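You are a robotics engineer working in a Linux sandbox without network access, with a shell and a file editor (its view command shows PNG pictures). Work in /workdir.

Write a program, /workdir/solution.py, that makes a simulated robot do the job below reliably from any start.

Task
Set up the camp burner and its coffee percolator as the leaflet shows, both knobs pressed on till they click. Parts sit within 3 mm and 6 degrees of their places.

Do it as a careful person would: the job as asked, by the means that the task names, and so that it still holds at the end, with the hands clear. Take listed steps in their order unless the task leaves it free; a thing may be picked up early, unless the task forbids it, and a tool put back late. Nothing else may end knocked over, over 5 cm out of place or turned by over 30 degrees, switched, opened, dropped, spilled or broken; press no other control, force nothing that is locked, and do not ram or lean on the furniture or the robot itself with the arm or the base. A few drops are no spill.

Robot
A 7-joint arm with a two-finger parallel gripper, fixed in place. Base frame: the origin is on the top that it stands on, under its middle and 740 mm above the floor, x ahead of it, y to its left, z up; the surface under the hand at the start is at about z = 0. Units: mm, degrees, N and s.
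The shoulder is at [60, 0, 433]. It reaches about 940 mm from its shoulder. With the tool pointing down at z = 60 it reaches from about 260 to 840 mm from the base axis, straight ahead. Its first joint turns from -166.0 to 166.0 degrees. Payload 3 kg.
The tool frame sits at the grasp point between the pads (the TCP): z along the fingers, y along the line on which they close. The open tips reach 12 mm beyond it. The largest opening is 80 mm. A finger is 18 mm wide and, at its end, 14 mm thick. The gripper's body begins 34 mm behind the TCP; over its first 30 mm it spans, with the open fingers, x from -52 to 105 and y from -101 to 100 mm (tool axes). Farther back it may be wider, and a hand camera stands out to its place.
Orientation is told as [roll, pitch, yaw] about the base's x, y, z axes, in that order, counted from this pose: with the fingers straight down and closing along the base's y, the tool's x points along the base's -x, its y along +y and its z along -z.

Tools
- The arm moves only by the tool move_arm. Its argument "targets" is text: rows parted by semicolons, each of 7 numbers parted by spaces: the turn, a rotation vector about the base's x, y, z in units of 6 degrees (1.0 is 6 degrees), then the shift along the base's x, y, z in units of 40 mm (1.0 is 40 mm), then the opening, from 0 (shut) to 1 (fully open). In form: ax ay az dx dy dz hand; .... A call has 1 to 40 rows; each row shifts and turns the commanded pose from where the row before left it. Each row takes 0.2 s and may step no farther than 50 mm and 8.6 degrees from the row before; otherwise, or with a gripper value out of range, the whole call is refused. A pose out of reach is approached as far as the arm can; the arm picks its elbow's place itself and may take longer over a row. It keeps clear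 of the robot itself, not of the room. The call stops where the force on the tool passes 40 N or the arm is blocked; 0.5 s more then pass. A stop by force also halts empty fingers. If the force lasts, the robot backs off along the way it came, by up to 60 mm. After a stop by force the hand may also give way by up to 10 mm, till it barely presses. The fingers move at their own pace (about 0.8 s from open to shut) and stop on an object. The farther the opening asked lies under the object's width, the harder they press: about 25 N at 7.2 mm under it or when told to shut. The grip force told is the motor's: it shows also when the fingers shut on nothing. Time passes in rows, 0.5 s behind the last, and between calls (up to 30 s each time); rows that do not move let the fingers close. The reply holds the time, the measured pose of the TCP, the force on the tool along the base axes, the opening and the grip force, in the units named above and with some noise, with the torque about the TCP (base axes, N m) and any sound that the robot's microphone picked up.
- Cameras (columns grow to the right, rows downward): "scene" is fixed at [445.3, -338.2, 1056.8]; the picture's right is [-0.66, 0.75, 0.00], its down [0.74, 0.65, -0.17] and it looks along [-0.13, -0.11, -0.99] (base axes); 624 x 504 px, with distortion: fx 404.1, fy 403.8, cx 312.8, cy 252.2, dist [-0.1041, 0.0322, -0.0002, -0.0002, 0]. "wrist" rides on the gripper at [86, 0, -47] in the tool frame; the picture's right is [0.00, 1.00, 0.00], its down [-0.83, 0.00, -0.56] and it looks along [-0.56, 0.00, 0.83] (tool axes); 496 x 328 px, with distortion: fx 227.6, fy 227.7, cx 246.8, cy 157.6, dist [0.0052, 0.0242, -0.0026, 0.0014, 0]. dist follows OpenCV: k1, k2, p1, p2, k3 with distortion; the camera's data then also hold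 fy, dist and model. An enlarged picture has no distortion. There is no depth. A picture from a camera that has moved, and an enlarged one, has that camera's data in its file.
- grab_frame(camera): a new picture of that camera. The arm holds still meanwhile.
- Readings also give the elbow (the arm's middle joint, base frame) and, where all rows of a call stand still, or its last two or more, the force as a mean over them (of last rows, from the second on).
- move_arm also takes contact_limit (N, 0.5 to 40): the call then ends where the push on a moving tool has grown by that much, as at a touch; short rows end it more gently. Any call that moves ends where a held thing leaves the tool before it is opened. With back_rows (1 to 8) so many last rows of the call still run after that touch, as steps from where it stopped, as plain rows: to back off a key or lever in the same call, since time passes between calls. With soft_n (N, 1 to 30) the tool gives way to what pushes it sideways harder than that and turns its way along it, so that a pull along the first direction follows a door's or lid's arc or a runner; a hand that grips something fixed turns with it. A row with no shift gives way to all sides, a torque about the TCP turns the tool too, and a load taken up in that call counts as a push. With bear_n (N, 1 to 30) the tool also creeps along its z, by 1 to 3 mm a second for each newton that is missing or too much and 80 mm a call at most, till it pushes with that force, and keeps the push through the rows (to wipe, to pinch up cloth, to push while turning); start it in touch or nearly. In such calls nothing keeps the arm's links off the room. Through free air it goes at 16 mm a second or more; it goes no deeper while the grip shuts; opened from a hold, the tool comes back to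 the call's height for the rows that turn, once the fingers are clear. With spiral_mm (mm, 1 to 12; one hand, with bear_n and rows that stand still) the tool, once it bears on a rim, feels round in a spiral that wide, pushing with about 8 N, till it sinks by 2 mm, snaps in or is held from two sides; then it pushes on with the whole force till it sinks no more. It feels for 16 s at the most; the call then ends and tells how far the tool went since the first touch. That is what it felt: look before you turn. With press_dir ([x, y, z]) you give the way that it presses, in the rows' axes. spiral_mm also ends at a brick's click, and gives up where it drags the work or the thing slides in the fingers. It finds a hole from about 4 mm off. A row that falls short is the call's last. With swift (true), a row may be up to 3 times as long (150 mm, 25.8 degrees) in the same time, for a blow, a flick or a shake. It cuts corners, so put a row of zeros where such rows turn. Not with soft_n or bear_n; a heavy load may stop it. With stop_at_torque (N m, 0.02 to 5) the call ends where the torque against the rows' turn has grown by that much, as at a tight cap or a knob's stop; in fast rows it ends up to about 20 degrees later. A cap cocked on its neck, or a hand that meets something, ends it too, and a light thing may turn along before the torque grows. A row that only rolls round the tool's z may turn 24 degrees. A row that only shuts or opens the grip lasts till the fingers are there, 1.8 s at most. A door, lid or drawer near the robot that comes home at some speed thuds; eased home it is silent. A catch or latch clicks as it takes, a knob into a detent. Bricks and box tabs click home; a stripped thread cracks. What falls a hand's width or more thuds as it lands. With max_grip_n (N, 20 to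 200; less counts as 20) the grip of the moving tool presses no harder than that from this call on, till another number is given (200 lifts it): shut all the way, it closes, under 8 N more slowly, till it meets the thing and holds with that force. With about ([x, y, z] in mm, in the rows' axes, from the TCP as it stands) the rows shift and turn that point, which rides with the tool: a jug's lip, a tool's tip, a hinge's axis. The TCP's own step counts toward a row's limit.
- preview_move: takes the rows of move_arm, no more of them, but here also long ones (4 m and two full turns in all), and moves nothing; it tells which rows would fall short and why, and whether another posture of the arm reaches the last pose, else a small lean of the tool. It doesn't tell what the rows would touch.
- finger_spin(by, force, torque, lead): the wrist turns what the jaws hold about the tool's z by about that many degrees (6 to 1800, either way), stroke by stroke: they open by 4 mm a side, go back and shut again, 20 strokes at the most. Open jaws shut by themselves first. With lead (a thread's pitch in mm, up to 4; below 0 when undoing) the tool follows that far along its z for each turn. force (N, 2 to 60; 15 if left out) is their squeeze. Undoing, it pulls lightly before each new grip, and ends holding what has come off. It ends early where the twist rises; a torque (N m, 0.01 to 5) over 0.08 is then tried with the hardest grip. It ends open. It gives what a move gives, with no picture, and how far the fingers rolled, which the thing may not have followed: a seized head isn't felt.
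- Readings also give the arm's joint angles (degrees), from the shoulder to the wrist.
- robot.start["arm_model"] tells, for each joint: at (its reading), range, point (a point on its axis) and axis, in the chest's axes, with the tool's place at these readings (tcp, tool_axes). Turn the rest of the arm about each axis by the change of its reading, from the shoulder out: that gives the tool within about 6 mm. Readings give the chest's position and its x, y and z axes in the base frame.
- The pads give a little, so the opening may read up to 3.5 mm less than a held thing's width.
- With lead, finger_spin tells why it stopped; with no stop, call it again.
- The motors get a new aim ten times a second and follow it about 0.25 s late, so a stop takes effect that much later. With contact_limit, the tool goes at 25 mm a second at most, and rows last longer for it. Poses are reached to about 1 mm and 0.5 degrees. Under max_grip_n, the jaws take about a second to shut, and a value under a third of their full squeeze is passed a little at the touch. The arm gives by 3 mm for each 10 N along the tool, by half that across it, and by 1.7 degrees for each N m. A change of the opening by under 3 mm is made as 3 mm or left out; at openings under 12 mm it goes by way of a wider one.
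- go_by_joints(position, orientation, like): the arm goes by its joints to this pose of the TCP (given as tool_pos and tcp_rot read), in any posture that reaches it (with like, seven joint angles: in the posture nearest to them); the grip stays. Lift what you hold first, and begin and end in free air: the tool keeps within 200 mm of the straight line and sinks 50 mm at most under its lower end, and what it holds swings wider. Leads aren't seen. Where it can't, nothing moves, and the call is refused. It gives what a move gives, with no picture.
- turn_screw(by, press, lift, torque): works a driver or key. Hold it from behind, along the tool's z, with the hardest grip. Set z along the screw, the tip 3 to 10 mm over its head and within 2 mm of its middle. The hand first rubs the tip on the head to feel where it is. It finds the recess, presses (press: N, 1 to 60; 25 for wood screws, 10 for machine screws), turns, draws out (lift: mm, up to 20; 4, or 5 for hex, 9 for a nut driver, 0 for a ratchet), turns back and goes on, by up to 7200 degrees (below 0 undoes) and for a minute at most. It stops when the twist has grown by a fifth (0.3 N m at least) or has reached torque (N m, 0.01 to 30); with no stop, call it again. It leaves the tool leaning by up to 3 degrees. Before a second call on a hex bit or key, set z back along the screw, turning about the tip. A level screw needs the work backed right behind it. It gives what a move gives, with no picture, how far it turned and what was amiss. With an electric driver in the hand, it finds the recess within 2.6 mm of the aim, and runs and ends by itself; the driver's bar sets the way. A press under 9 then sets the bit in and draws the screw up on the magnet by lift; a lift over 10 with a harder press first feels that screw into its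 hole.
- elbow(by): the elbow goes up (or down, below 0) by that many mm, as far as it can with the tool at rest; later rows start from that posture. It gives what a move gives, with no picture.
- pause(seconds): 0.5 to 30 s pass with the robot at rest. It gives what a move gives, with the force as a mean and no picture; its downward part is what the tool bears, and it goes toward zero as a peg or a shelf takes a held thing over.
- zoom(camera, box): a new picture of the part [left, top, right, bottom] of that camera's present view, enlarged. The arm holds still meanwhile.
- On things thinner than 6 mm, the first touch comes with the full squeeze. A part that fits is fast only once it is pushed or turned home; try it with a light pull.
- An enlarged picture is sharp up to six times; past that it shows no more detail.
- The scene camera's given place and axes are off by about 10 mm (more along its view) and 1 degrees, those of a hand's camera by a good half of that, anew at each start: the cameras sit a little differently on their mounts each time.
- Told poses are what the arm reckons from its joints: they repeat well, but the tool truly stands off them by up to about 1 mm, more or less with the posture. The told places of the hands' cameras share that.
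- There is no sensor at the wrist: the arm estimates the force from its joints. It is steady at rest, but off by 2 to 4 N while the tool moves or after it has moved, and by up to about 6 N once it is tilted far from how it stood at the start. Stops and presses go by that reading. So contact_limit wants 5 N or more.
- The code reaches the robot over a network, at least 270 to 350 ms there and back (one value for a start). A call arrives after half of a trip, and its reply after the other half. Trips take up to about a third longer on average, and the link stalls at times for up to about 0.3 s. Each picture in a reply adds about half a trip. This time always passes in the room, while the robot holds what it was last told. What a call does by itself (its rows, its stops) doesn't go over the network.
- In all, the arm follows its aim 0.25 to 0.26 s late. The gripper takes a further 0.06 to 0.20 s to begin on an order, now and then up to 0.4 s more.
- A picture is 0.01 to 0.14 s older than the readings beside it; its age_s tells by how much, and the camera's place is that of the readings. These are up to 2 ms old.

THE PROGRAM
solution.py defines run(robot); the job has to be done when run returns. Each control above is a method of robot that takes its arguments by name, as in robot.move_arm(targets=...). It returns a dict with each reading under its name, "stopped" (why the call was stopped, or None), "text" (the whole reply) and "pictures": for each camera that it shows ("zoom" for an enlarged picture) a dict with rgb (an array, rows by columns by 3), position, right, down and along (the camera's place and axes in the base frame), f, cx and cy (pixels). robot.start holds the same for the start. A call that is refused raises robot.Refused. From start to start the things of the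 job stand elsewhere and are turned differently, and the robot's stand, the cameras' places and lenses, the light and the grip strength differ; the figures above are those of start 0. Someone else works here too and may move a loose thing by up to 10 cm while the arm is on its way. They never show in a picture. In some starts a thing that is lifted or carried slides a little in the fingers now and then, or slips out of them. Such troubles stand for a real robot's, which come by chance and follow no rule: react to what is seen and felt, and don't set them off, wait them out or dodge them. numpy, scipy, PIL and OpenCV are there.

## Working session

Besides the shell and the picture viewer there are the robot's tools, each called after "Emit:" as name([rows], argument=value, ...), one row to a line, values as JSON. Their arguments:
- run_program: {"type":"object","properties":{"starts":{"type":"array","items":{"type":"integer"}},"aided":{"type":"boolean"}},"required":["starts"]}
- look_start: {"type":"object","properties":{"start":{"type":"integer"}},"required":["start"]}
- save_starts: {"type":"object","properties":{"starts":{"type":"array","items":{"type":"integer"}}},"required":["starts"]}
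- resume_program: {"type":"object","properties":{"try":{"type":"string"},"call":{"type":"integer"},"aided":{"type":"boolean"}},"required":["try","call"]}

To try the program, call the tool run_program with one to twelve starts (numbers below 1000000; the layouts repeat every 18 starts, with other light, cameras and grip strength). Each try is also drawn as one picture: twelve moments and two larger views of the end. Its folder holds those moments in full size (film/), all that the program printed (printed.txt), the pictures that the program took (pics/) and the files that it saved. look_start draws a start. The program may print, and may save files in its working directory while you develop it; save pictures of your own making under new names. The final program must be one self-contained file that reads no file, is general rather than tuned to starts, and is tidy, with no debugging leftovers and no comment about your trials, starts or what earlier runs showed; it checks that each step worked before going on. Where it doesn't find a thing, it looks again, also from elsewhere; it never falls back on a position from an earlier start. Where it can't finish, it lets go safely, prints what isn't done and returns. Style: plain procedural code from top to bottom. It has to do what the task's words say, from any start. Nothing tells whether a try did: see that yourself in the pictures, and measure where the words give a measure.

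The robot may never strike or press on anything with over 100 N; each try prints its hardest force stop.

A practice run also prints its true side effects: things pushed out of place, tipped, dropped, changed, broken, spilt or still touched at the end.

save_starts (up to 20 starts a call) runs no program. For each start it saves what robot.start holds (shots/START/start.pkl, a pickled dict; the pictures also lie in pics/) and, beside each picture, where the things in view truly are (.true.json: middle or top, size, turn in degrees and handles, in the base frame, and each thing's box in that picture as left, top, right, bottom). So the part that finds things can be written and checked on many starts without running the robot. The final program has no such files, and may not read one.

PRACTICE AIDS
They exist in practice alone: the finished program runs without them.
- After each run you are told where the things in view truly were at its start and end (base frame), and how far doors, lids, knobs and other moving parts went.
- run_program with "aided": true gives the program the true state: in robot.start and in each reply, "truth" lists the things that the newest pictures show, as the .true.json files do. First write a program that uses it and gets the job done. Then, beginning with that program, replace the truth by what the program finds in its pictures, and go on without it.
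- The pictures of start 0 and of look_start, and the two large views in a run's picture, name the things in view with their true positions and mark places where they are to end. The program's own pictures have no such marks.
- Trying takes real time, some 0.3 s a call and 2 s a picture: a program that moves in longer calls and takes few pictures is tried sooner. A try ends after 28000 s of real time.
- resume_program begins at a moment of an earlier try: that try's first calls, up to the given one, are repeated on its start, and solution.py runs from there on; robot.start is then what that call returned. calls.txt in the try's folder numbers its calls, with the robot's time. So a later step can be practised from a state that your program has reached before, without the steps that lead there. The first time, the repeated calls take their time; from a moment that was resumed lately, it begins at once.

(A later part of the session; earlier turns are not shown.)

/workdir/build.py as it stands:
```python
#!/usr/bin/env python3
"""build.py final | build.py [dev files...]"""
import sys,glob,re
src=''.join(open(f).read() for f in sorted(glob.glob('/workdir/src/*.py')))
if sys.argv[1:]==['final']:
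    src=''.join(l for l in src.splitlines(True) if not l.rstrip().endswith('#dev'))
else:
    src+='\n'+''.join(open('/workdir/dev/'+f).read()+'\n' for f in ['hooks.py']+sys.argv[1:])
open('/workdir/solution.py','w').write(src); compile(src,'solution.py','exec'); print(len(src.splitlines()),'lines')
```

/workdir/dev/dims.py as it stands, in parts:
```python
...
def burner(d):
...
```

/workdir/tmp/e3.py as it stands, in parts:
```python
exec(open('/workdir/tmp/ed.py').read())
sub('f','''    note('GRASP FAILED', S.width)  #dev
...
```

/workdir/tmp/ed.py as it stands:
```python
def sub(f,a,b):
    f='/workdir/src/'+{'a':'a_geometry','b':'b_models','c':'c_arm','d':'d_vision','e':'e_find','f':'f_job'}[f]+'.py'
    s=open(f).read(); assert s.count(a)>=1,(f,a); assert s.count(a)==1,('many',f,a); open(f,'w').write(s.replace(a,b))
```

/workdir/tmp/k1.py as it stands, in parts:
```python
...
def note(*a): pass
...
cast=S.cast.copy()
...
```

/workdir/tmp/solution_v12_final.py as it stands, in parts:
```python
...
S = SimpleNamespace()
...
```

```bash
cd /workdir && sed -n 1,80p src/d_vision.py; sed -n 1,135p src/e_find.py; cat tmp/k1.py; cat tmp/ed.py
```

```text
# ---------------------------------------------------------------- pictures

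def told_camera(picture):
    pose = shift(*picture['position'])
    axes = np.stack([picture['right'], picture['down'], picture['along']], 1)
    pose[:3, :3] = Rotation.from_matrix(axes).as_matrix()
    return pose


def make_view(picture):
    """A picture without distortion and in nearly linear light, with its camera's data."""
    rgb, centre = np.asarray(picture['rgb']), np.array([picture['cx'], picture['cy']])
    lens = np.array([[picture['f'], 0, centre[0]], [0, picture.get('fy', picture['f']), centre[1]], [0, 0, 1]])
    if np.any(picture.get('dist')):
        plain = np.array([[picture['f'], 0, centre[0]], [0, picture['f'], centre[1]], [0, 0, 1]])
        maps = cv2.initUndistortRectifyMap(lens, np.array(picture['dist']), None, plain, rgb.shape[1::-1], cv2.CV_32F)
        rgb = cv2.remap(rgb, *maps, cv2.INTER_CUBIC, borderMode=cv2.BORDER_REPLICATE)
    light = cv2.GaussianBlur((rgb.astype(np.float32) / 255) ** 1.8, (0, 0), 0.9)
    balanced = np.minimum(rgb / S.cast, 255 / S.cast.max()).astype(np.float32) / 255
    tones = cv2.cvtColor(cv2.GaussianBlur(balanced, (0, 0), 0.6), cv2.COLOR_RGB2HSV)
    tones[..., 0] = (tones[..., 0] + 60) % 360 - 60
    view = SimpleNamespace(rgb=rgb, light=light, tones=tones, told=told_camera(picture), f=picture['f'],
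                           centre=centre, size=np.array(rgb.shape[1::-1]), width=S.width, maps={})
    view.tool = view.told @ np.linalg.inv(S.mount)
    view.load = (S.held, view.tool @ S.grip) if S.held else None
    view.number = S.count  #dev
    return view


def camera(view):
    return view.told @ S.mount_error


def project(view, points):
    """Pixels and depths of points."""
    own = apply(np.linalg.inv(camera(view)), points)
    depth = np.maximum(own[..., 2:], 1)
    return own[..., :2] / depth * view.f + view.centre, depth[..., 0]


def inside(view, pixels):
    return ((pixels > 3) & (pixels < view.size - 4)).all(-1)


def sample(view, image, points):
    """The values of an image of the view at points in the room; zero outside it."""
    pixels = project(view, points)[0]
    column, row = (np.clip(pixels[..., i] + 0.5, 0, view.size[i] - 1).astype(np.int32) for i in (0, 1))
    return image[row, column] * inside(view, pixels)


def snapshot():
    return make_view(S.robot.grab_frame(camera='wrist')['pictures']['wrist'])


def close_up(points, margin):
    """An enlarged picture of the hand camera that holds the points and so many mm round them."""
    lens = S.robot.start['pictures']['wrist']
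    size = np.array(lens['rgb'].shape[1::-1])
    own = apply(np.linalg.inv(S.tool @ S.mount @ S.mount_error), points)
    depth = np.maximum(own[:, 2:], 20)
    pixels = np.clip(own[:, :2] / depth * lens['f'] + [lens['cx'], lens['cy']], 0, size)
    span = np.ptp(pixels, axis=0) + 2 * margin * lens['f'] / np.median(depth)
    span = np.round(size * np.clip((span / size).max(), 1 / 6, 1))
    corner = np.round(np.clip((pixels.min(0) + pixels.max(0) - span) / 2, 0, size - span))
    box = [int(value) for value in (*corner, *(corner + span))]
    return make_view(S.robot.zoom(camera='wrist', box=box)['pictures']['zoom'])


FINGER_SHAPE = [slab([(-1, 12), (15, 12), (16, -5), (26, -22), (26, -34), (9, -34), (9, -20), (-1, -7)],
                     9.5, turn(z=90), drawn=False)]


def fingers(view):
    return [view.tool @ turn(z=side) @ shift(y=view.width / 2) for side in (0, 180)]


def in_sight(view, name, pose, points):


# ---------------------------------------------------------------- looking round

# How far the hand camera may sit off on its mount: mm along, then degrees about its axes.
MOUNT_PLAY = [15, 15, 15, 1, 1, 0.35]


def choose(tools, costs):
    """The given tool poses that the arm can take in free air, the cheapest first."""
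    joints, miss = solve(tools)
    tools, joints, costs = tools[miss < 0.5], joints[miss < 0.5], costs[miss < 0.5]
    if not len(tools):
        return tools
    room = free_room(tools, joints)
    costs = costs + strain(joints) + 0.15 * np.linalg.norm(joints - S.joints, axis=1) + 10 / np.maximum(room, 1)
    return tools[[index for index in np.argsort(costs) if room[index] > 12]]


def look_at(target, span, toward=(0, 0, -1), side=None):
    """Points the hand camera at a place from so far, along a direction and with its picture's right to a side."""
    tools = np.array([turn(z=yaw) @ DOWN @ turn(y=pitch)
                      for yaw in range(0, 360, 15) for pitch in (34, 22, 10, -2, -12)])
    cameras = tools @ S.mount
    tools[:, :3, 3] = target - span * cameras[:, :3, 2] - cameras[:, :3, 3]
    costs = 4 * np.linalg.norm(cameras[:, :3, 2] - unit(np.array(toward, float)), axis=1)
    if side is not None:
        costs += 2 * np.linalg.norm(cameras[:, :3, 0] - side, axis=1)
    return any(travel(tool) for tool in choose(tools, costs)[:3])


def calibrate(views):
    """Finds how the hand camera sits on its mount, and the burner's pose, from views of the burner."""
    slack = np.diag(np.square([0.3, 0.3, 0.3, 0.1, 0.1, 0.1]))
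    for reach in (24, 4.5, 0):
        burner, sightings = S.things['burner'], []
        for view in views:
            steps = np.arange(-reach, reach + 1, 1.5)
            offsets = lattice(steps, steps, steps[::3]) @ camera(view)[:3, :3].T
            start = shift(*offsets[sweep(view, 'burner', burner, offsets, 1.5).argmax()]) @ burner
            starts = [start @ turn(z=yaw) for yaw in (np.arange(-6, 6.1, 1.5) if reach else [0])]
            pose, quality, information = match([view], 'burner', starts, 1, [9, 9, 9, 0.7, 0.7, 4])
            if quality > 0.5:
                weight = np.linalg.inv(np.linalg.inv(information + 1e-6 * np.eye(6)) + slack)
                sightings.append((camera(view), pose, np.linalg.cholesky(weight).T))
        if len(sightings) < 3:
            return False

        def misfit(x):
            stands, mount = moved(burner, x[:6]), moved(np.eye(4), x[6:])
            errors = [weight @ difference(eye @ np.linalg.inv(eye @ mount) @ stands, pose)
                      for eye, pose, weight in sightings]
            errors = np.concatenate(errors + [stands[2, [0, 1, 3]] / [0.003, 0.003, 1]])
            return np.append(errors / (1 + errors ** 2 / 4) ** 0.25, x[6:] / MOUNT_PLAY)

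        x = least_squares(misfit, np.zeros(12)).x
        S.things['burner'] = upright(moved(burner, x[:6]))
        S.mount_error = S.mount_error @ moved(np.eye(4), x[6:])
    note('mount', difference(np.eye(4), S.mount_error).round(2), 'misfit', np.abs(misfit(x)).max().round(1))  #dev
    return np.median(np.abs(misfit(x))) < 1.5


def colour_cast(view, burner):
    """How the camera and the light tint the grey mat round the burner."""
    mat = apply(burner, np.vstack([circle(radius, 0, 4) for radius in (80, 85)]))
    mat = mat[in_sight(view, 'burner', burner, mat)]
    colours = np.stack([sample(view, view.rgb[..., channel], mat) + 1.0 for channel in range(3)], 1)
    return np.median(colours / colours.mean(1, keepdims=True), 0)


def start_up(robot):
    S.robot, S.held, S.grip, S.clicked, S.built = robot, None, None, False, ['burner']
    S.aim, S.opening, S.tight = shift(z=-1e4), 80.0, False
    S.sought, S.fallen, S.refuted, S.pushed = list(FINDING_ORDER), {}, [], []
    read_arm(robot.start)
    take_readings(robot.start)
    S.mount = np.linalg.inv(S.tool) @ told_camera(robot.start['pictures']['wrist'])
    S.mount_error, S.cast = np.eye(4), np.ones(3)


def find_burner(around):
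    """Looks for the burner near a place; returns an enlarged view of it and its pose, or None.

    Only the valve tells its three sides apart, so every place where that may be has to be in sight.
    """
    for offset in [np.zeros(3), *circle(130, 0, 200)[::2]]:
        if look_at(around + offset, 460):
            for _, pose in likely_poses(snapshot(), 'burner')[:2]:
                rim = apply(pose, circle(98, 26, 20))
                view = close_up(rim, 12)
                fits = [match([view], 'burner', [pose @ turn(z=side + yaw) for yaw in (0, -3, 3)], 9,
                              [9, 9, 9, 1, 1, 4], pitch=1.5, depth=24) for side in (0, 120, 240)]
                pose, quality, _ = max(fits, key=lambda result: result[1])
                note('burner', *('%.2f' % q for _, q, _ in fits), '%.2f' % likeness(view, 'burner', pose, quality), sample(view, ~covered(view, S.things), rim).all())  #dev
                whole = sample(view, ~covered(view, S.things), rim).all()
                if whole and likeness(view, 'burner', pose, quality) > 0.55:
                    return view, upright(pose)
    return None


def get_bearings():
    """Finds the burner and the leaflet, and gauges the hand camera on the way; False if that fails."""
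    scene = told_camera(S.robot.start['pictures']['scene'])
    S.middle = scene[:3, 3] - scene[:3, 2] * scene[2, 3] / scene[2, 2]
    glide(shift(z=max(0, 390 - S.tool[2, 3])) @ S.tool, 20)
    found = find_burner(S.middle)
    if found is None:
        return False
    views, burner, overviews = [found[0]], found[1], []
    S.things['burner'], S.middle, S.cast = burner, burner[:3, 3] * [1, 1, 0], colour_cast(*found)
    note('cast', S.cast.round(2))  #dev
    for side in (1, -1):
        if look_at(S.middle, 460, side=side * burner[:3, 1]):
            overviews.append(snapshot())
            views.append(close_up(skin_of('burner', burner), 25))
            break
    for angle in range(0, 720, 100):
        if look_at(apply(burner, (0, 0, 48)), 235, side=(burner @ turn(z=angle))[:3, 1]):
            views.append(close_up(skin_of('burner', burner), 25))
        if len(views) >= 5 and calibrate(views):
            break
    else:
        return False
    S.middle = S.things['burner'][:3, 3] * [1, 1, 0]
    for side in (1, -1, 1):
        score, pose = leaflet_pose(overviews or [snapshot()])
        note('leaflet %.2f' % score)  #dev
        if score > 0.125:
            break
        if look_at(S.middle, 520, side=side * burner[:3, 1]):
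            overviews.append(snapshot())
    askew = (heading(S.things['burner']) - heading(pose) + 90) % 180 - 90
    S.things['leaflet'], S.table = pose, shift(*S.middle) @ turn(z=heading(pose) + np.clip(askew / 2, -10, 10))
    return score > 0.08

src=open('/workdir/dev/bear.py').read().split("if __name__")[0]; exec(src)
def note(*a): pass
run='/workdir/runs/077_start210'; B=boot2(run); F=pics(run)[1:]
Z=[f for f in F if 'zoom' in f][:5]; V=[make_view(rd(f)) for f in Z]; S.things['burner']=B; calibrate(V); S.cast=colour_cast(V[0],S.things['burner']); print(S.cast)
cast=S.cast.copy()
for gain in (1,1.25,1.5):
  S.cast=cast/gain
  for n in (78,79,89,99,109):
    S.width=22; v=make_view(rd(F[n-1])); pose,score=measure_loose(v,'basket',shift(420,-717,8))
    q=match([v],'basket',[pose],1,[1]*6)[1]; skin=SKINS['basket']; skin=skin[in_sight(v,'basket',pose,apply(pose,skin))]; P=apply(pose,skin*[.9,.9,1])
    print(gain,n,'score %.2f q %.2f colour %.2f sight %.2f'%(score,q,sample(v,painted(v,'basket'),P).mean(),share_in_sight(v,'basket',pose)),'V',np.percentile(sample(v,v.tones[...,2],P),[25,50,75]).round(2),'S',np.percentile(sample(v,v.tones[...,1],P),[25,50,75]).round(2))
def sub(f,a,b):
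    f='/workdir/src/'+{'a':'a_geometry','b':'b_models','c':'c_arm','d':'d_vision','e':'e_find','f':'f_job'}[f]+'.py'
    s=open(f).read(); assert s.count(a)>=1,(f,a); assert s.count(a)==1,('many',f,a); open(f,'w').write(s.replace(a,b))
```

```bash
cd /workdir && python3 - <<'E'
exec(open('/workdir/tmp/ed.py').read())
sub('e','''    """How the camera and the light tint the grey mat round the burner."""''','''    """How the camera and the light tint the grey mat round the burner, and how much they dim it."""''')
sub('e','''    return np.median(colours / colours.mean(1, keepdims=True), 0)
''','''    return np.median(colours / colours.mean(1, keepdims=True), 0) * min(1, np.median(colours) / WELL_LIT_MAT)
''')
sub('e','''MOUNT_PLAY = [15, 15, 15, 1, 1, 0.35]
''','''MOUNT_PLAY = [15, 15, 15, 1, 1, 0.35]
# Pictures in which the mat is darker than this grey value are brightened before colours are judged.
WELL_LIT_MAT = 90
''')
sub('d','255 / S.cast.max())','255 / max(1, S.cast.max()))')
E
./build.py final; grep -c "#dev\|note(\|truth\|open(" solution.py; awk 'length>120' solution.py | wc -l; diff solution.py tmp/solution_v12_final.py; grep -n "tones" src/*.py; sed -i 's/for gain in (1,1.25,1.5)/for gain in (1,)/' tmp/k1.py; head -20 dev/bear.py; timeout 200 python3 tmp/k1.py
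```

```text
2028 lines
0
0
647c647
<     balanced = np.minimum(rgb / S.cast, 255 / max(1, S.cast.max())).astype(np.float32) / 255
---
>     balanced = np.minimum(rgb / S.cast, 255 / S.cast.max()).astype(np.float32) / 255
1062,1063d1061
< # Pictures in which the mat is darker than this grey value are brightened before colours are judged.
< WELL_LIT_MAT = 90
1120c1118
<     """How the camera and the light tint the grey mat round the burner, and how much they dim it."""
---
>     """How the camera and the light tint the grey mat round the burner."""
1124c1122
<     return np.median(colours / colours.mean(1, keepdims=True), 0) * min(1, np.median(colours) / WELL_LIT_MAT)
---
>     return np.median(colours / colours.mean(1, keepdims=True), 0)
src/d_vision.py:22:    tones = cv2.cvtColor(cv2.GaussianBlur(balanced, (0, 0), 0.6), cv2.COLOR_RGB2HSV)
src/d_vision.py:23:    tones[..., 0] = (tones[..., 0] + 60) % 360 - 60
src/d_vision.py:24:    view = SimpleNamespace(rgb=rgb, light=light, tones=tones, told=told_camera(picture), f=picture['f'],
src/d_vision.py:232:    return cv2.inRange(view.tones, *PAINTS[kind(name)]) > 0
src/d_vision.py:258:    middle, rim = (sample(view, view.tones[..., 2], apply(pose, circle(radius, 15, 2))).mean() for radius in (5, 14))
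src/d_vision.py:419:    whites = [(np.log(view.tones[..., 2] * (1 - view.tones[..., 1]) + 0.02) + 4) * ~covered(view) for view in views]
"""replay of the first pictures of final runs: bear.py RUN..."""
exec(open('/workdir/dev/off.py').read())
def pics(run):
    out=[]
    for f in sorted(glob.glob(run+'/pics/*.png'),key=lambda f:int(os.path.basename(f).split('_')[0])):
        if 'scene' in f: continue
        out.append(f)
    return out
def rd(f):
    p=json.load(open(f[:-3]+'json')); p['rgb']=np.ascontiguousarray(cv2.imread(f)[:,:,::-1]); return p
def boot2(run):
    s=int(run.split('start')[-1]); st=pickle.load(open(f'/workdir/shots/{s%18}/start.pkl','rb'))
    st['pictures']['wrist']=rd(run+'/pics/000_wrist.png'); st['pictures']['scene']=rd(run+'/pics/000_scene.png')
    start_up(SimpleNamespace(start=st)); S.count=0
    scene = told_camera(st['pictures']['scene']); S.middle = scene[:3, 3] - scene[:3, 2] * scene[2, 3] / scene[2, 2]
    T=[t for f in glob.glob(f'/workdir/shots/{s%18}/pics/*.true.json') for t in (lambda j:j if isinstance(j,list) else j.get('things',j))(json.load(open(f))) if t['name']=='camp burner']
    return shift(*T[0]['centre'][:2])@turn(z=T[0]['yaw'])@shift(y=18) if T else None
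def note(*a): print('   ',*a)
if __name__=='__main__':
  for run in sys.argv[1:]:
[0.68870968 0.71489362 0.69622617]
1 78 score 0.96 q 0.97 colour 0.87 sight 1.00 V [0.49 0.54 0.59] S [0.01 0.02 0.03]
1 79 score 0.66 q 0.79 colour 0.46 sight 1.00 V [0.2  0.27 0.32] S [0.04 0.06 0.1 ]
1 89 score 0.82 q 0.82 colour 0.67 sight 1.00 V [0.27 0.34 0.4 ] S [0.04 0.06 0.08]
1 99 score 0.81 q 0.81 colour 0.61 sight 1.00 V [0.24 0.33 0.39] S [0.04 0.06 0.09]
1 109 score 0.81 q 0.81 colour 0.55 sight 1.00 V [0.22 0.3  0.35] S [0.04 0.06 0.1 ]
```

```bash
cd /workdir && cp solution.py tmp/solution_v13_final.py && cp -r src tmp/src_v13 && python3 -c "import ast;ast.parse(open('solution.py').read());print('ok')"; sed -n 252,262p src/d_vision.py; grep -n "PAINTS\b\|SILVER\|BLACK" src/*.py | head; cat tmp/chk.py; cat tmp/ends.py
```

```text
ok
    """The quality of a fit, lowered if the thing's colour isn't there or little of it is in sight.

    The stem partly mirrors the colours round it. The rack's wooden ring is told from the lid knob by its dark hole.
    """
    skin = SKINS[kind(name)]
    skin = skin[in_sight(view, name, pose, apply(pose, skin))]
    middle, rim = (sample(view, view.tones[..., 2], apply(pose, circle(radius, 15, 2))).mean() for radius in (5, 14))
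    if not len(skin) or name == 'lid knob' and not astray(pose) and middle < 0.65 * rim:
        return 0.0
    colour = sample(view, painted(view, name), apply(pose, skin * (1 if name == 'full rack' else [0.9, 0.9, 1]))).mean()
    colour /= 0.36 if name == 'pump stem' else 0.55
src/d_vision.py:213:SILVER, BLUE, DARK = ((-60, 0, 0.27), (300, 0.24, 1)), ((205, 0.2, 0), (248, 1, 1)), ((-60, 0, 0), (300, 0.45, 0.38))
src/d_vision.py:214:PAINTS = {'burner': ((70, 0.09, 0.12), (185, 0.55, 0.7)), 'pot': BLUE, 'lid': BLUE, 'knobbed lid': BLUE,
src/d_vision.py:217:          'basket': SILVER, 'spreader plate': SILVER, 'pump stem': SILVER, 'stem foot': SILVER,
src/d_vision.py:232:    return cv2.inRange(view.tones, *PAINTS[kind(name)]) > 0
import numpy as np,sys
for l in sys.stdin:
    s,bx,by,ba,px,py,pa,lx,ly,gx,gy=map(float,l.split())
    u=lambda a:np.array([np.cos(np.radians(a)),np.sin(np.radians(a))])
    ax=np.array([bx,by])+18*u(ba+90)
    print(int(s),'pot %.1f mm %.0f deg, lid %.1f, gas knob %.1f'%(np.linalg.norm([px,py]-ax-10.6*u(ba)),(pa-ba+180)%360-180,np.linalg.norm([lx,ly]-ax),np.linalg.norm([gx,gy]-ax-90*u(ba-90))))
import cv2,glob,sys,numpy as np
ims=[cv2.putText(cv2.resize(cv2.imread(f)[600:,72:567],(320,258),interpolation=cv2.INTER_AREA),f.split('start')[1][:3],(3,16),0,.6,(0,0,255),2) for f in sorted(glob.glob('/workdir/runs/%s_*/film.png'%sys.argv[1]))]
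ims+=[ims[0]*0]*(-len(ims)%4); cv2.imwrite('/workdir/tmp/m.png',np.vstack([np.hstack(ims[i:i+4]) for i in range(0,len(ims),4)]))
```

Emit:
run_program(starts=[210,220,221,223,224,225,226,227,228,229,230,231])

```text
start 210: the program ran to its end; ended at 718 s after 363 calls; force stops 0; side effects: none; picture: runs/078_start210/film.png
truly, at the start (base frame, mm): camp burner middle [162.0, -493.0, 24.0], turned -50.0 degrees; burner head middle [109.0, -308.0, 21.0], turned 135.0 degrees; burner cap middle [-131.0, -339.0, 16.0], turned -62.0 degrees; pot support middle [-16.0, -438.0, 35.0], turned -47.0 degrees; pot support middle [21.0, -404.0, 35.0], turned -47.0 degrees; pot support middle [57.0, -370.0, 35.0], turned -47.0 degrees; coffee pot middle [364.0, -576.0, 68.0], turned -13.0 degrees; pump stem middle [56.0, -243.0, 68.0], turned 16.0 degrees; coffee basket middle [420.0, -717.0, 27.0], turned -43.0 degrees; spreader plate middle [303.0, -758.0, 14.0], turned 12.0 degrees; pot lid middle [231.0, -653.0, 19.0], turned -142.0 degrees; gas knob middle [-72.0, -305.0, 16.0], turned 172.0 degrees; lid knob middle [6.0, -191.0, 21.0], turned -35.0 degrees; burner board middle [18.0, -328.0, 12.0], turned -47.0 degrees; percolator leaflet middle [423.0, -266.0, 133.0], turned -34.0 degrees
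truly, at the end (base frame, mm): camp burner middle [162.0, -493.0, 24.0], turned -50.0 degrees; pot support middle [183.0, -525.0, 61.0], turned -80.0 degrees; pot support middle [136.0, -467.0, 61.0], turned 160.0 degrees; pot support middle [210.0, -454.0, 61.0], turned 40.0 degrees; coffee pot middle [183.0, -489.0, 138.0], turned -50.0 degrees; pot lid middle [176.0, -480.0, 203.0], turned 168.0 degrees; gas knob middle [107.0, -539.0, 34.0], turned 167.0 degrees; lid knob middle [176.0, -480.0, 215.0], turned -25.0 degrees; burner board middle [19.0, -328.0, 12.0], turned -47.0 degrees; percolator leaflet middle [423.0, -266.0, 133.0], turned -34.0 degrees; coffee pot board middle [350.0, -658.0, 4.0], turned -43.0 degrees

start 220: the program ran to its end; ended at 796 s after 385 calls; force stops 1, the hardest at 40 N; side effects: none; picture: runs/078_start220/film.png
truly, at the start (base frame, mm): camp burner middle [455.0, -215.0, 24.0], turned 131.0 degrees; burner head middle [681.0, -468.0, 21.0], turned 89.0 degrees; burner cap middle [725.0, -388.0, 16.0], turned 148.0 degrees; pot support middle [671.0, -277.0, 35.0], turned 130.0 degrees; pot support middle [633.0, -309.0, 35.0], turned 130.0 degrees; pot support middle [595.0, -341.0, 35.0], turned 130.0 degrees; coffee pot middle [278.0, -137.0, 68.0], turned 165.0 degrees; pump stem middle [462.0, -426.0, 64.0], turned 49.0 degrees; coffee basket middle [227.0, 6.0, 27.0], turned 135.0 degrees; spreader plate middle [260.0, 138.0, 10.0], turned -155.0 degrees; pot lid middle [391.0, -45.0, 19.0], turned 135.0 degrees; gas knob middle [737.0, -307.0, 16.0], turned 30.0 degrees; lid knob middle [582.0, -515.0, 21.0], turned -9.0 degrees; coffee pot board middle [296.0, -55.0, 4.0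], turned 135.0 degrees
truly, at the end (base frame, mm): camp burner middle [455.0, -215.0, 24.0], turned 131.0 degrees; pot support middle [433.0, -184.0, 61.0], turned 101.0 degrees; pot support middle [483.0, -241.0, 61.0], turned -18.0 degrees; pot support middle [409.0, -256.0, 61.0], turned -139.0 degrees; coffee pot middle [435.0, -220.0, 138.0], turned 132.0 degrees; pot lid middle [442.0, -228.0, 203.0], turned 102.0 degrees; gas knob middle [509.0, -167.0, 34.0], turned 41.0 degrees; lid knob middle [442.0, -228.0, 215.0], turned -116.0 degrees; burner board middle [632.0, -385.0, 12.0], turned 130.0 degrees; percolator leaflet middle [184.0, -394.0, 133.0], turned 122.0 degrees; coffee pot board middle [296.0, -55.0, 4.0], turned 135.0 degrees

start 221: the program ran to its end; ended at 802 s after 391 calls; force stops 1, the hardest at 40 N; side effects: none; picture: runs/078_start221/film.png
truly, at the start (base frame, mm): camp burner middle [214.0, -485.0, 24.0], turned 84.0 degrees; burner head middle [353.0, -752.0, 21.0], turned 133.0 degrees; burner cap middle [76.0, -818.0, 13.0], turned 15.0 degrees; pot support middle [320.0, -650.0, 35.0], turned 90.0 degrees; pot support middle [270.0, -650.0, 35.0], turned 90.0 degrees; pot support middle [220.0, -650.0, 35.0], turned 90.0 degrees; coffee pot middle [136.0, -338.0, 68.0], turned -179.0 degrees; pump stem middle [200.0, -737.0, 68.0], turned 58.0 degrees; coffee basket middle [281.0, -84.0, 23.0], turned -65.0 degrees; spreader plate middle [370.0, -195.0, 11.0], turned 7.0 degrees; pot lid middle [338.0, -316.0, 19.0], turned 173.0 degrees; gas knob middle [282.0, -600.0, 16.0], turned 98.0 degrees; lid knob middle [164.0, -661.0, 21.0], turned 32.0 degrees; coffee pot board middle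 [220.0, -248.0, 4.0], turned 90.0 degrees
truly, at the end (base frame, mm): camp burner middle [214.0, -485.0, 24.0], turned 84.0 degrees; pot support middle [221.0, -448.0, 61.0], turned 54.0 degrees; pot support middle [213.0, -524.0, 61.0], turned -66.0 degrees; pot support middle [153.0, -479.0, 61.0], turned 174.0 degrees; coffee pot middle [197.0, -472.0, 138.0], turned 85.0 degrees; pot lid middle [196.0, -484.0, 203.0], turned 106.0 degrees; gas knob middle [285.0, -493.0, 34.0], turned 1.0 degrees; lid knob middle [196.0, -484.0, 215.0], turned 86.0 degrees; percolator leaflet middle [-96.0, -596.0, 133.0], turned 99.0 degrees; burner board middle [220.0, -707.0, 12.0], turned 90.0 degrees; coffee pot board middle [220.0, -248.0, 4.0], turned 90.0 degrees

start 223: the program ran to its end; ended at 892 s after 421 calls; force stops 0; side effects: none; picture: runs/078_start223/film.png
truly, at the start (base frame, mm): camp burner middle [483.0, -184.0, 24.0], turned 133.0 degrees; burner head middle [701.0, -440.0, 21.0], turned 61.0 degrees; burner cap middle [671.0, -169.0, 13.0], turned 121.0 degrees; pot support middle [688.0, -243.0, 35.0], turned 135.0 degrees; pot support middle [652.0, -278.0, 35.0], turned 135.0 degrees; pot support middle [616.0, -313.0, 35.0], turned 135.0 degrees; coffee pot middle [313.0, -102.0, 68.0], turned 165.0 degrees; pump stem middle [550.0, -314.0, 68.0], turned 136.0 degrees; coffee basket middle [262.0, 42.0, 27.0], turned 135.0 degrees; spreader plate middle [344.0, 165.0, 13.0], turned 57.0 degrees; pot lid middle [426.0, -9.0, 19.0], turned 135.0 degrees; gas knob middle [618.0, -437.0, 16.0], turned -37.0 degrees; lid knob middle [834.0, -325.0, 18.0], turned -112.0 degrees; coffee pot board middle [331.0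, -20.0, 4.0], turned 135.0 degrees
truly, at the end (base frame, mm): camp burner middle [483.0, -183.0, 24.0], turned 133.0 degrees; pot support middle [460.0, -154.0, 61.0], turned 103.0 degrees; pot support middle [512.0, -208.0, 61.0], turned -16.0 degrees; pot support middle [439.0, -225.0, 61.0], turned -137.0 degrees; coffee pot middle [463.0, -189.0, 138.0], turned 136.0 degrees; pot lid middle [472.0, -197.0, 203.0], turned 89.0 degrees; gas knob middle [535.0, -134.0, 34.0], turned 37.0 degrees; lid knob middle [472.0, -197.0, 215.0], turned 33.0 degrees; percolator leaflet middle [293.0, -439.0, 133.0], turned 153.0 degrees; burner board middle [657.0, -354.0, 12.0], turned 135.0 degrees; coffee pot board middle [331.0, -20.0, 4.0], turned 135.0 degrees

start 224: the program ran to its end; ended at 848 s after 421 calls; force stops 0; side effects: none; picture: runs/078_start224/film.png
truly, at the start (base frame, mm): camp burner middle [145.0, -485.0, 24.0], turned 90.0 degrees; burner head middle [290.0, -583.0, 13.0], turned -171.0 degrees; burner cap middle [24.0, -798.0, 13.0], turned -47.0 degrees; pot support middle [275.0, -651.0, 35.0], turned 87.0 degrees; pot support middle [225.0, -649.0, 35.0], turned 87.0 degrees; pot support middle [175.0, -646.0, 35.0], turned 87.0 degrees; coffee pot middle [86.0, -325.0, 68.0], turned 156.0 degrees; pump stem middle [162.0, -707.0, 68.0], turned -160.0 degrees; coffee basket middle [177.0, -156.0, 27.0], turned 89.0 degrees; spreader plate middle [299.0, -139.0, 14.0], turned -3.0 degrees; pot lid middle [287.0, -315.0, 19.0], turned 117.0 degrees; gas knob middle [100.0, -806.0, 16.0], turned 17.0 degrees; lid knob middle [188.0, -807.0, 21.0], turned 25.0 degrees; percolator leaflet middle [-149.0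, -585.0, 133.0], turned 89.0 degrees
truly, at the end (base frame, mm): camp burner middle [145.0, -485.0, 24.0], turned 90.0 degrees; pot support middle [149.0, -448.0, 61.0], turned 60.0 degrees; pot support middle [149.0, -522.0, 61.0], turned -60.0 degrees; pot support middle [84.0, -485.0, 61.0], turned 180.0 degrees; coffee pot middle [128.0, -475.0, 138.0], turned 90.0 degrees; pot lid middle [128.0, -486.0, 203.0], turned 86.0 degrees; gas knob middle [217.0, -485.0, 34.0], turned -44.0 degrees; lid knob middle [128.0, -486.0, 215.0], turned -140.0 degrees; percolator leaflet middle [-149.0, -585.0, 133.0], turned 89.0 degrees; burner board middle [172.0, -703.0, 12.0], turned 87.0 degrees; coffee pot board middle [181.0, -248.0, 4.0], turned 89.0 degrees

start 225: the program ran to its end; ended at 1169 s after 530 calls; force stops 1, the hardest at 40 N; side effects: none; picture: runs/078_start225/film.png
truly, at the start (base frame, mm): camp burner middle [199.0, -480.0, 24.0], turned 88.0 degrees; burner head middle [123.0, -719.0, 21.0], turned 3.0 degrees; burner cap middle [75.0, -800.0, 13.0], turned -27.0 degrees; pot support middle [320.0, -650.0, 35.0], turned 90.0 degrees; pot support middle [270.0, -650.0, 35.0], turned 90.0 degrees; pot support middle [220.0, -650.0, 35.0], turned 90.0 degrees; coffee pot middle [150.0, -293.0, 68.0], turned 120.0 degrees; pump stem middle [94.0, -633.0, 68.0], turned -150.0 degrees; coffee basket middle [215.0, -156.0, 27.0], turned 90.0 degrees; spreader plate middle [311.0, -143.0, 14.0], turned -101.0 degrees; pot lid middle [341.0, -315.0, 19.0], turned 141.0 degrees; gas knob middle [266.0, -799.0, 16.0], turned 69.0 degrees; lid knob middle [221.0, -595.0, 21.0], turned -24.0 degrees; percolator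 leaflet middle [-119.0, -488.0, 133.0], turned 87.0 degrees; burner board middle [220.0, -707.0, 12.0], turned 90.0 degrees
truly, at the end (base frame, mm): camp burner middle [199.0, -480.0, 24.0], turned 88.0 degrees; pot support middle [204.0, -443.0, 61.0], turned 58.0 degrees; pot support middle [201.0, -518.0, 61.0], turned -61.0 degrees; pot support middle [137.0, -478.0, 61.0], turned 179.0 degrees; coffee pot middle [184.0, -466.0, 138.0], turned 78.0 degrees; pot lid middle [182.0, -476.0, 203.0], turned -171.0 degrees; gas knob middle [270.0, -483.0, 34.0], turned -52.0 degrees; lid knob middle [182.0, -476.0, 215.0], turned -102.0 degrees; percolator leaflet middle [-119.0, -488.0, 133.0], turned 87.0 degrees; burner board middle [220.0, -707.0, 12.0], turned 90.0 degrees; coffee pot board middle [220.0, -248.0, 4.0], turned 90.0 degrees
The burner cap didn't come up in the fingers; looking for it again.
The spreader plate slipped out of the fingers; looking for it again.
Not done: the pot isn't seen in the middle of the burner with its lid on.

start 226: the program ran to its end; ended at 815 s after 392 calls; force stops 0; side effects: none; picture: runs/078_start226/film.png
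truly, at the start (base frame, mm): camp burner middle [189.0, -497.0, 24.0], turned 91.0 degrees; burner head middle [341.0, -737.0, 22.0], turned 147.0 degrees; burner cap middle [197.0, -732.0, 16.0], turned -72.0 degrees; pot support middle [320.0, -662.0, 35.0], turned 87.0 degrees; pot support middle [270.0, -659.0, 35.0], turned 87.0 degrees; pot support middle [220.0, -657.0, 35.0], turned 87.0 degrees; coffee pot middle [128.0, -293.0, 68.0], turned 112.0 degrees; pump stem middle [136.0, -645.0, 68.0], turned 87.0 degrees; coffee basket middle [212.0, -166.0, 27.0], turned 82.0 degrees; spreader plate middle [340.0, -165.0, 14.0], turned -7.0 degrees; pot lid middle [300.0, -334.0, 19.0], turned -152.0 degrees; gas knob middle [180.0, -808.0, 16.0], turned -146.0 degrees; lid knob middle [117.0, -761.0, 21.0], turned -141.0 degrees; percolator leaflet middle [-124.0, -480.0, 133.0], turned 103.0 degrees; burner board middle [217.0, -714.0, 12.0], turned 87.0 degrees; coffee pot board middle [204.0, -258.0, 4.0], turned 82.0 degrees
truly, at the end (base frame, mm): camp burner middle [189.0, -497.0, 24.0], turned 91.0 degrees; burner head middle [171.0, -498.0, 48.0], turned -138.0 degrees; pot support middle [192.0, -460.0, 61.0], turned 60.0 degrees; pot support middle [193.0, -535.0, 61.0], turned -59.0 degrees; pot support middle [128.0, -498.0, 61.0], turned -180.0 degrees; coffee pot middle [170.0, -487.0, 138.0], turned 91.0 degrees; pot lid middle [170.0, -498.0, 203.0], turned 149.0 degrees; gas knob middle [261.0, -497.0, 34.0], turned 139.0 degrees; lid knob middle [170.0, -498.0, 215.0], turned -51.0 degrees; burner board middle [217.0, -714.0, 12.0], turned 87.0 degrees; percolator leaflet middle [-124.0, -480.0, 133.0], turned 103.0 degrees; coffee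 pot board middle [204.0, -258.0, 4.0], turned 82.0 degrees

start 227: the program ran to its end; ended at 785 s after 386 calls; force stops 0; side effects: none; picture: runs/078_start227/film.png
truly, at the start (base frame, mm): camp burner middle [150.0, -481.0, 24.0], turned 93.0 degrees; burner head middle [74.0, -640.0, 21.0], turned 128.0 degrees; burner cap middle [46.0, -743.0, 16.0], turned 61.0 degrees; pot support middle [255.0, -640.0, 35.0], turned 98.0 degrees; pot support middle [205.0, -646.0, 35.0], turned 98.0 degrees; pot support middle [155.0, -653.0, 35.0], turned 98.0 degrees; coffee pot middle [100.0, -293.0, 68.0], turned 120.0 degrees; pump stem middle [158.0, -777.0, 68.0], turned 98.0 degrees; spreader plate middle [272.0, -120.0, 14.0], turned 102.0 degrees; pot lid middle [245.0, -308.0, 19.0], turned 90.0 degrees; gas knob middle [288.0, -652.0, 16.0], turned -89.0 degrees; lid knob middle [223.0, -781.0, 21.0], turned 88.0 degrees; coffee pot board middle [170.0, -248.0, 4.0], turned 90.0 degrees
truly, at the end (base frame, mm): camp burner middle [150.0, -481.0, 24.0], turned 93.0 degrees; pot support middle [151.0, -443.0, 61.0], turned 63.0 degrees; pot support middle [155.0, -518.0, 61.0], turned -58.0 degrees; pot support middle [89.0, -483.0, 61.0], turned -177.0 degrees; coffee pot middle [132.0, -470.0, 138.0], turned 93.0 degrees; pot lid middle [133.0, -482.0, 203.0], turned -12.0 degrees; gas knob middle [222.0, -477.0, 34.0], turned -86.0 degrees; lid knob middle [133.0, -482.0, 215.0], turned -104.0 degrees; burner board middle [163.0, -710.0, 12.0], turned 97.0 degrees; percolator leaflet middle [-139.0, -364.0, 133.0], turned 90.0 degrees; coffee pot board middle [170.0, -248.0, 4.0], turned 90.0 degrees

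start 228: the program ran to its end; ended at 832 s after 388 calls; force stops 0; side effects: none; picture: runs/078_start228/film.png
truly, at the start (base frame, mm): camp burner middle [162.0, -493.0, 24.0], turned -50.0 degrees; burner head middle [109.0, -308.0, 21.0], turned 135.0 degrees; burner cap middle [-131.0, -339.0, 16.0], turned -62.0 degrees; pot support middle [-16.0, -438.0, 35.0], turned -47.0 degrees; pot support middle [21.0, -404.0, 35.0], turned -47.0 degrees; pot support middle [57.0, -370.0, 35.0], turned -47.0 degrees; coffee pot middle [364.0, -576.0, 68.0], turned -13.0 degrees; pump stem middle [56.0, -243.0, 68.0], turned 16.0 degrees; coffee basket middle [420.0, -717.0, 27.0], turned -43.0 degrees; spreader plate middle [303.0, -758.0, 14.0], turned 12.0 degrees; pot lid middle [231.0, -653.0, 19.0], turned -142.0 degrees; gas knob middle [-72.0, -305.0, 16.0], turned 172.0 degrees; lid knob middle [6.0, -191.0, 21.0], turned -35.0 degrees; percolator leaflet middle [423.0, -266.0, 133.0], turned -34.0 degrees; burner board middle [18.0, -328.0, 12.0], turned -47.0 degrees; coffee pot board middle [350.0, -658.0, 4.0], turned -43.0 degrees
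truly, at the end (base frame, mm): camp burner middle [162.0, -493.0, 24.0], turned -50.0 degrees; pot support middle [183.0, -525.0, 61.0], turned -80.0 degrees; pot support middle [135.0, -467.0, 61.0], turned 159.0 degrees; pot support middle [210.0, -453.0, 61.0], turned 40.0 degrees; coffee pot middle [184.0, -490.0, 138.0], turned -52.0 degrees; pot lid middle [177.0, -481.0, 203.0], turned 166.0 degrees; gas knob middle [107.0, -540.0, 34.0], turned 168.0 degrees; lid knob middle [177.0, -481.0, 215.0], turned -28.0 degrees; burner board middle [19.0, -328.0, 12.0], turned -47.0 degrees; percolator leaflet middle [423.0, -266.0, 133.0], turned -34.0 degrees; coffee pot board middle [350.0, -658.0, 4.0], turned -43.0 degrees

start 229: the program ran to its end; ended at 876 s after 449 calls; force stops 0; side effects: none; picture: runs/078_start229/film.png
truly, at the start (base frame, mm): camp burner middle [479.0, -178.0, 24.0], turned -179.0 degrees; burner head middle [175.0, -314.0, 22.0], turned -123.0 degrees; burner cap middle [164.0, -224.0, 16.0], turned -76.0 degrees; pot support middle [280.0, -337.0, 35.0], turned -8.0 degrees; pot support middle [287.0, -288.0, 35.0], turned -8.0 degrees; pot support middle [294.0, -238.0, 35.0], turned -8.0 degrees; coffee pot middle [656.0, -150.0, 68.0], turned 30.0 degrees; pump stem middle [324.0, -116.0, 68.0], turned -134.0 degrees; coffee basket middle [794.0, -215.0, 27.0], turned 0.0 degrees; spreader plate middle [803.0, -345.0, 14.0], turned -163.0 degrees; pot lid middle [642.0, -295.0, 19.0], turned 0.0 degrees; gas knob middle [174.0, -89.0, 16.0], turned -45.0 degrees; lid knob middle [247.0, -152.0, 21.0], turned -76.0 degrees; burner board middle [237.0, -230.0, 12.0], turned -8.0 degrees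; yellow cloth middle [13.0, -274.0, 19.0], its own corners [[4.0, -279.0, 1.0], [99.0, -268.0, 6.0], [94.0, -253.0, 23.0], [-61.0, -348.0, 1.0]], 29% lying open
truly, at the end (base frame, mm): camp burner middle [479.0, -179.0, 24.0], turned -179.0 degrees; pot support middle [517.0, -174.0, 61.0], turned 30.0 degrees; pot support middle [480.0, -240.0, 61.0], turned -90.0 degrees; coffee pot middle [469.0, -198.0, 138.0], turned -180.0 degrees; pot lid middle [481.0, -198.0, 203.0], turned -30.0 degrees; gas knob middle [478.0, -107.0, 34.0], turned 1.0 degrees; lid knob middle [481.0, -198.0, 215.0], turned -61.0 degrees; coffee pot board middle [702.0, -220.0, 4.0], turned 0.0 degrees; percolator leaflet middle [508.0, 75.0, 133.0], turned 3.0 degrees; burner board middle [237.0, -230.0, 12.0], turned -8.0 degrees

start 230: the program ran to its end; ended at 831 s after 414 calls; force stops 0; side effects: none; picture: runs/078_start230/film.png
truly, at the start (base frame, mm): camp burner middle [461.0, -215.0, 24.0], turned 6.0 degrees; burner head middle [206.0, -298.0, 23.0], turned -3.0 degrees; burner cap middle [140.0, -198.0, 16.0], turned -125.0 degrees; pot support middle [283.0, -312.0, 35.0], turned -3.0 degrees; pot support middle [286.0, -262.0, 35.0], turned -3.0 degrees; pot support middle [288.0, -212.0, 35.0], turned -3.0 degrees; coffee pot middle [663.0, -139.0, 68.0], turned 26.0 degrees; pump stem middle [293.0, -83.0, 68.0], turned 163.0 degrees; coffee basket middle [795.0, -214.0, 27.0], turned -4.0 degrees; spreader plate middle [760.0, -327.0, 14.0], turned 153.0 degrees; pot lid middle [638.0, -283.0, 19.0], turned -4.0 degrees; gas knob middle [229.0, -75.0, 16.0], turned -20.0 degrees; lid knob middle [224.0, -163.0, 21.0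], turned 33.0 degrees; percolator leaflet middle [505.0, 140.0, 133.0], turned 3.0 degrees
truly, at the end (base frame, mm): camp burner middle [461.0, -215.0, 24.0], turned 6.0 degrees; pot support middle [499.0, -215.0, 61.0], turned -24.0 degrees; pot support middle [424.0, -223.0, 61.0], turned -144.0 degrees; pot support middle [455.0, -153.0, 61.0], turned 95.0 degrees; coffee pot middle [470.0, -196.0, 138.0], turned 6.0 degrees; pot lid middle [460.0, -197.0, 203.0], turned -73.0 degrees; gas knob middle [468.0, -286.0, 34.0], turned -106.0 degrees; lid knob middle [460.0, -197.0, 215.0], turned 39.0 degrees; burner board middle [231.0, -208.0, 12.0], turned -3.0 degrees; percolator leaflet middle [505.0, 140.0, 133.0], turned 3.0 degrees; coffee pot board middle [703.0, -213.0, 4.0], turned -4.0 degrees

start 231: the program ran to its end; ended at 781 s after 383 calls; force stops 0; side effects: none; picture: runs/078_start231/film.png
truly, at the start (base frame, mm): camp burner middle [487.0, -193.0, 24.0], turned 130.0 degrees; burner head middle [801.0, -303.0, 21.0], turned 124.0 degrees; burner cap middle [568.0, -297.0, 16.0], turned -79.0 degrees; pot support middle [713.0, -219.0, 35.0], turned 131.0 degrees; pot support middle [675.0, -251.0, 35.0], turned 131.0 degrees; pot support middle [637.0, -284.0, 35.0], turned 131.0 degrees; coffee pot middle [289.0, -121.0, 68.0], turned 166.0 degrees; pump stem middle [578.0, -461.0, 64.0], turned -60.0 degrees; coffee basket middle [237.0, 22.0, 27.0], turned 136.0 degrees; spreader plate middle [315.0, 133.0, 14.0], turned -160.0 degrees; pot lid middle [436.0, -2.0, 19.0], turned 94.0 degrees; gas knob middle [742.0, -410.0, 16.0], turned -129.0 degrees; lid knob middle [514.0, -361.0, 19.0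], turned -149.0 degrees; burner board middle [675.0, -328.0, 12.0], turned 131.0 degrees; percolator leaflet middle [309.0, -471.0, 133.0], turned 130.0 degrees; coffee pot board middle [306.0, -39.0, 4.0], turned 136.0 degrees
truly, at the end (base frame, mm): camp burner middle [487.0, -193.0, 24.0], turned 130.0 degrees; pot support middle [466.0, -162.0, 61.0], turned 100.0 degrees; pot support middle [514.0, -219.0, 61.0], turned -20.0 degrees; pot support middle [441.0, -232.0, 61.0], turned -140.0 degrees; coffee pot middle [467.0, -196.0, 138.0], turned 130.0 degrees; pot lid middle [475.0, -204.0, 203.0], turned -16.0 degrees; gas knob middle [543.0, -147.0, 34.0], turned 121.0 degrees; lid knob middle [475.0, -204.0, 215.0], turned -139.0 degrees; percolator leaflet middle [309.0, -471.0, 133.0], turned 130.0 degrees; burner board middle [675.0, -327.0, 12.0], turned 131.0 degrees; coffee pot board middle [306.0, -39.0, 4.0], turned 136.0 degrees
```

```bash
cd /workdir && python3 tmp/chk.py <<'E'
210 162 -493 -50 183 -489 -50 176 -480 107 -539
220 455 -215 131 435 -220 132 442 -228 509 -167
221 214 -485 84 197 -472 85 196 -484 285 -493
223 483 -183 133 463 -189 136 472 -197 535 -134
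224 145 -485 90 128 -475 90 128 -486 217 -485
225 199 -480 88 184 -466 78 182 -476 270 -483
226 189 -497 91 170 -487 91 170 -498 261 -497
227 150 -481 93 132 -470 93 133 -482 222 -477
228 162 -493 -50 184 -490 -52 177 -481 107 -540
229 479 -179 -179 469 -198 -180 481 -198 478 -107
230 461 -215 6 470 -196 6 460 -197 468 -286
231 487 -193 130 467 -196 130 475 -204 543 -147
E
python3 tmp/ends.py 078; cat runs/078_start225/printed.txt; wc -l runs/078_start225/calls.txt; ls runs/078_start225/pics | wc -l; grep -n -i "stop" runs/078_start225/calls.txt | cut -c1-260 | tail -30
```

```text
210 pot 0.7 mm 0 deg, lid 1.4, gas knob 0.3
220 pot 1.3 mm 1 deg, lid 1.3, gas knob 0.8
221 pot 0.6 mm 1 deg, lid 0.9, gas knob 0.8
223 pot 1.5 mm 3 deg, lid 2.8, gas knob 0.7
224 pot 1.2 mm 0 deg, lid 1.4, gas knob 0.0
225 pot 3.8 mm -10 deg, lid 3.5, gas knob 1.1
226 pot 0.9 mm 0 deg, lid 1.2, gas knob 1.3
227 pot 1.5 mm 0 deg, lid 1.0, gas knob 0.3
228 pot 1.5 mm -2 deg, lid 1.3, gas knob 0.7
229 pot 0.9 mm -1 deg, lid 2.0, gas knob 0.3
230 pot 0.3 mm 0 deg, lid 0.9, gas knob 0.8
231 pot 0.8 mm 0 deg, lid 1.9, gas knob 0.9
The burner cap didn't come up in the fingers; looking for it again.
The spreader plate slipped out of the fingers; looking for it again.
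Not done: the pot isn't seen in the middle of the burner with its lid on.
530 runs/078_start225/calls.txt
312
```

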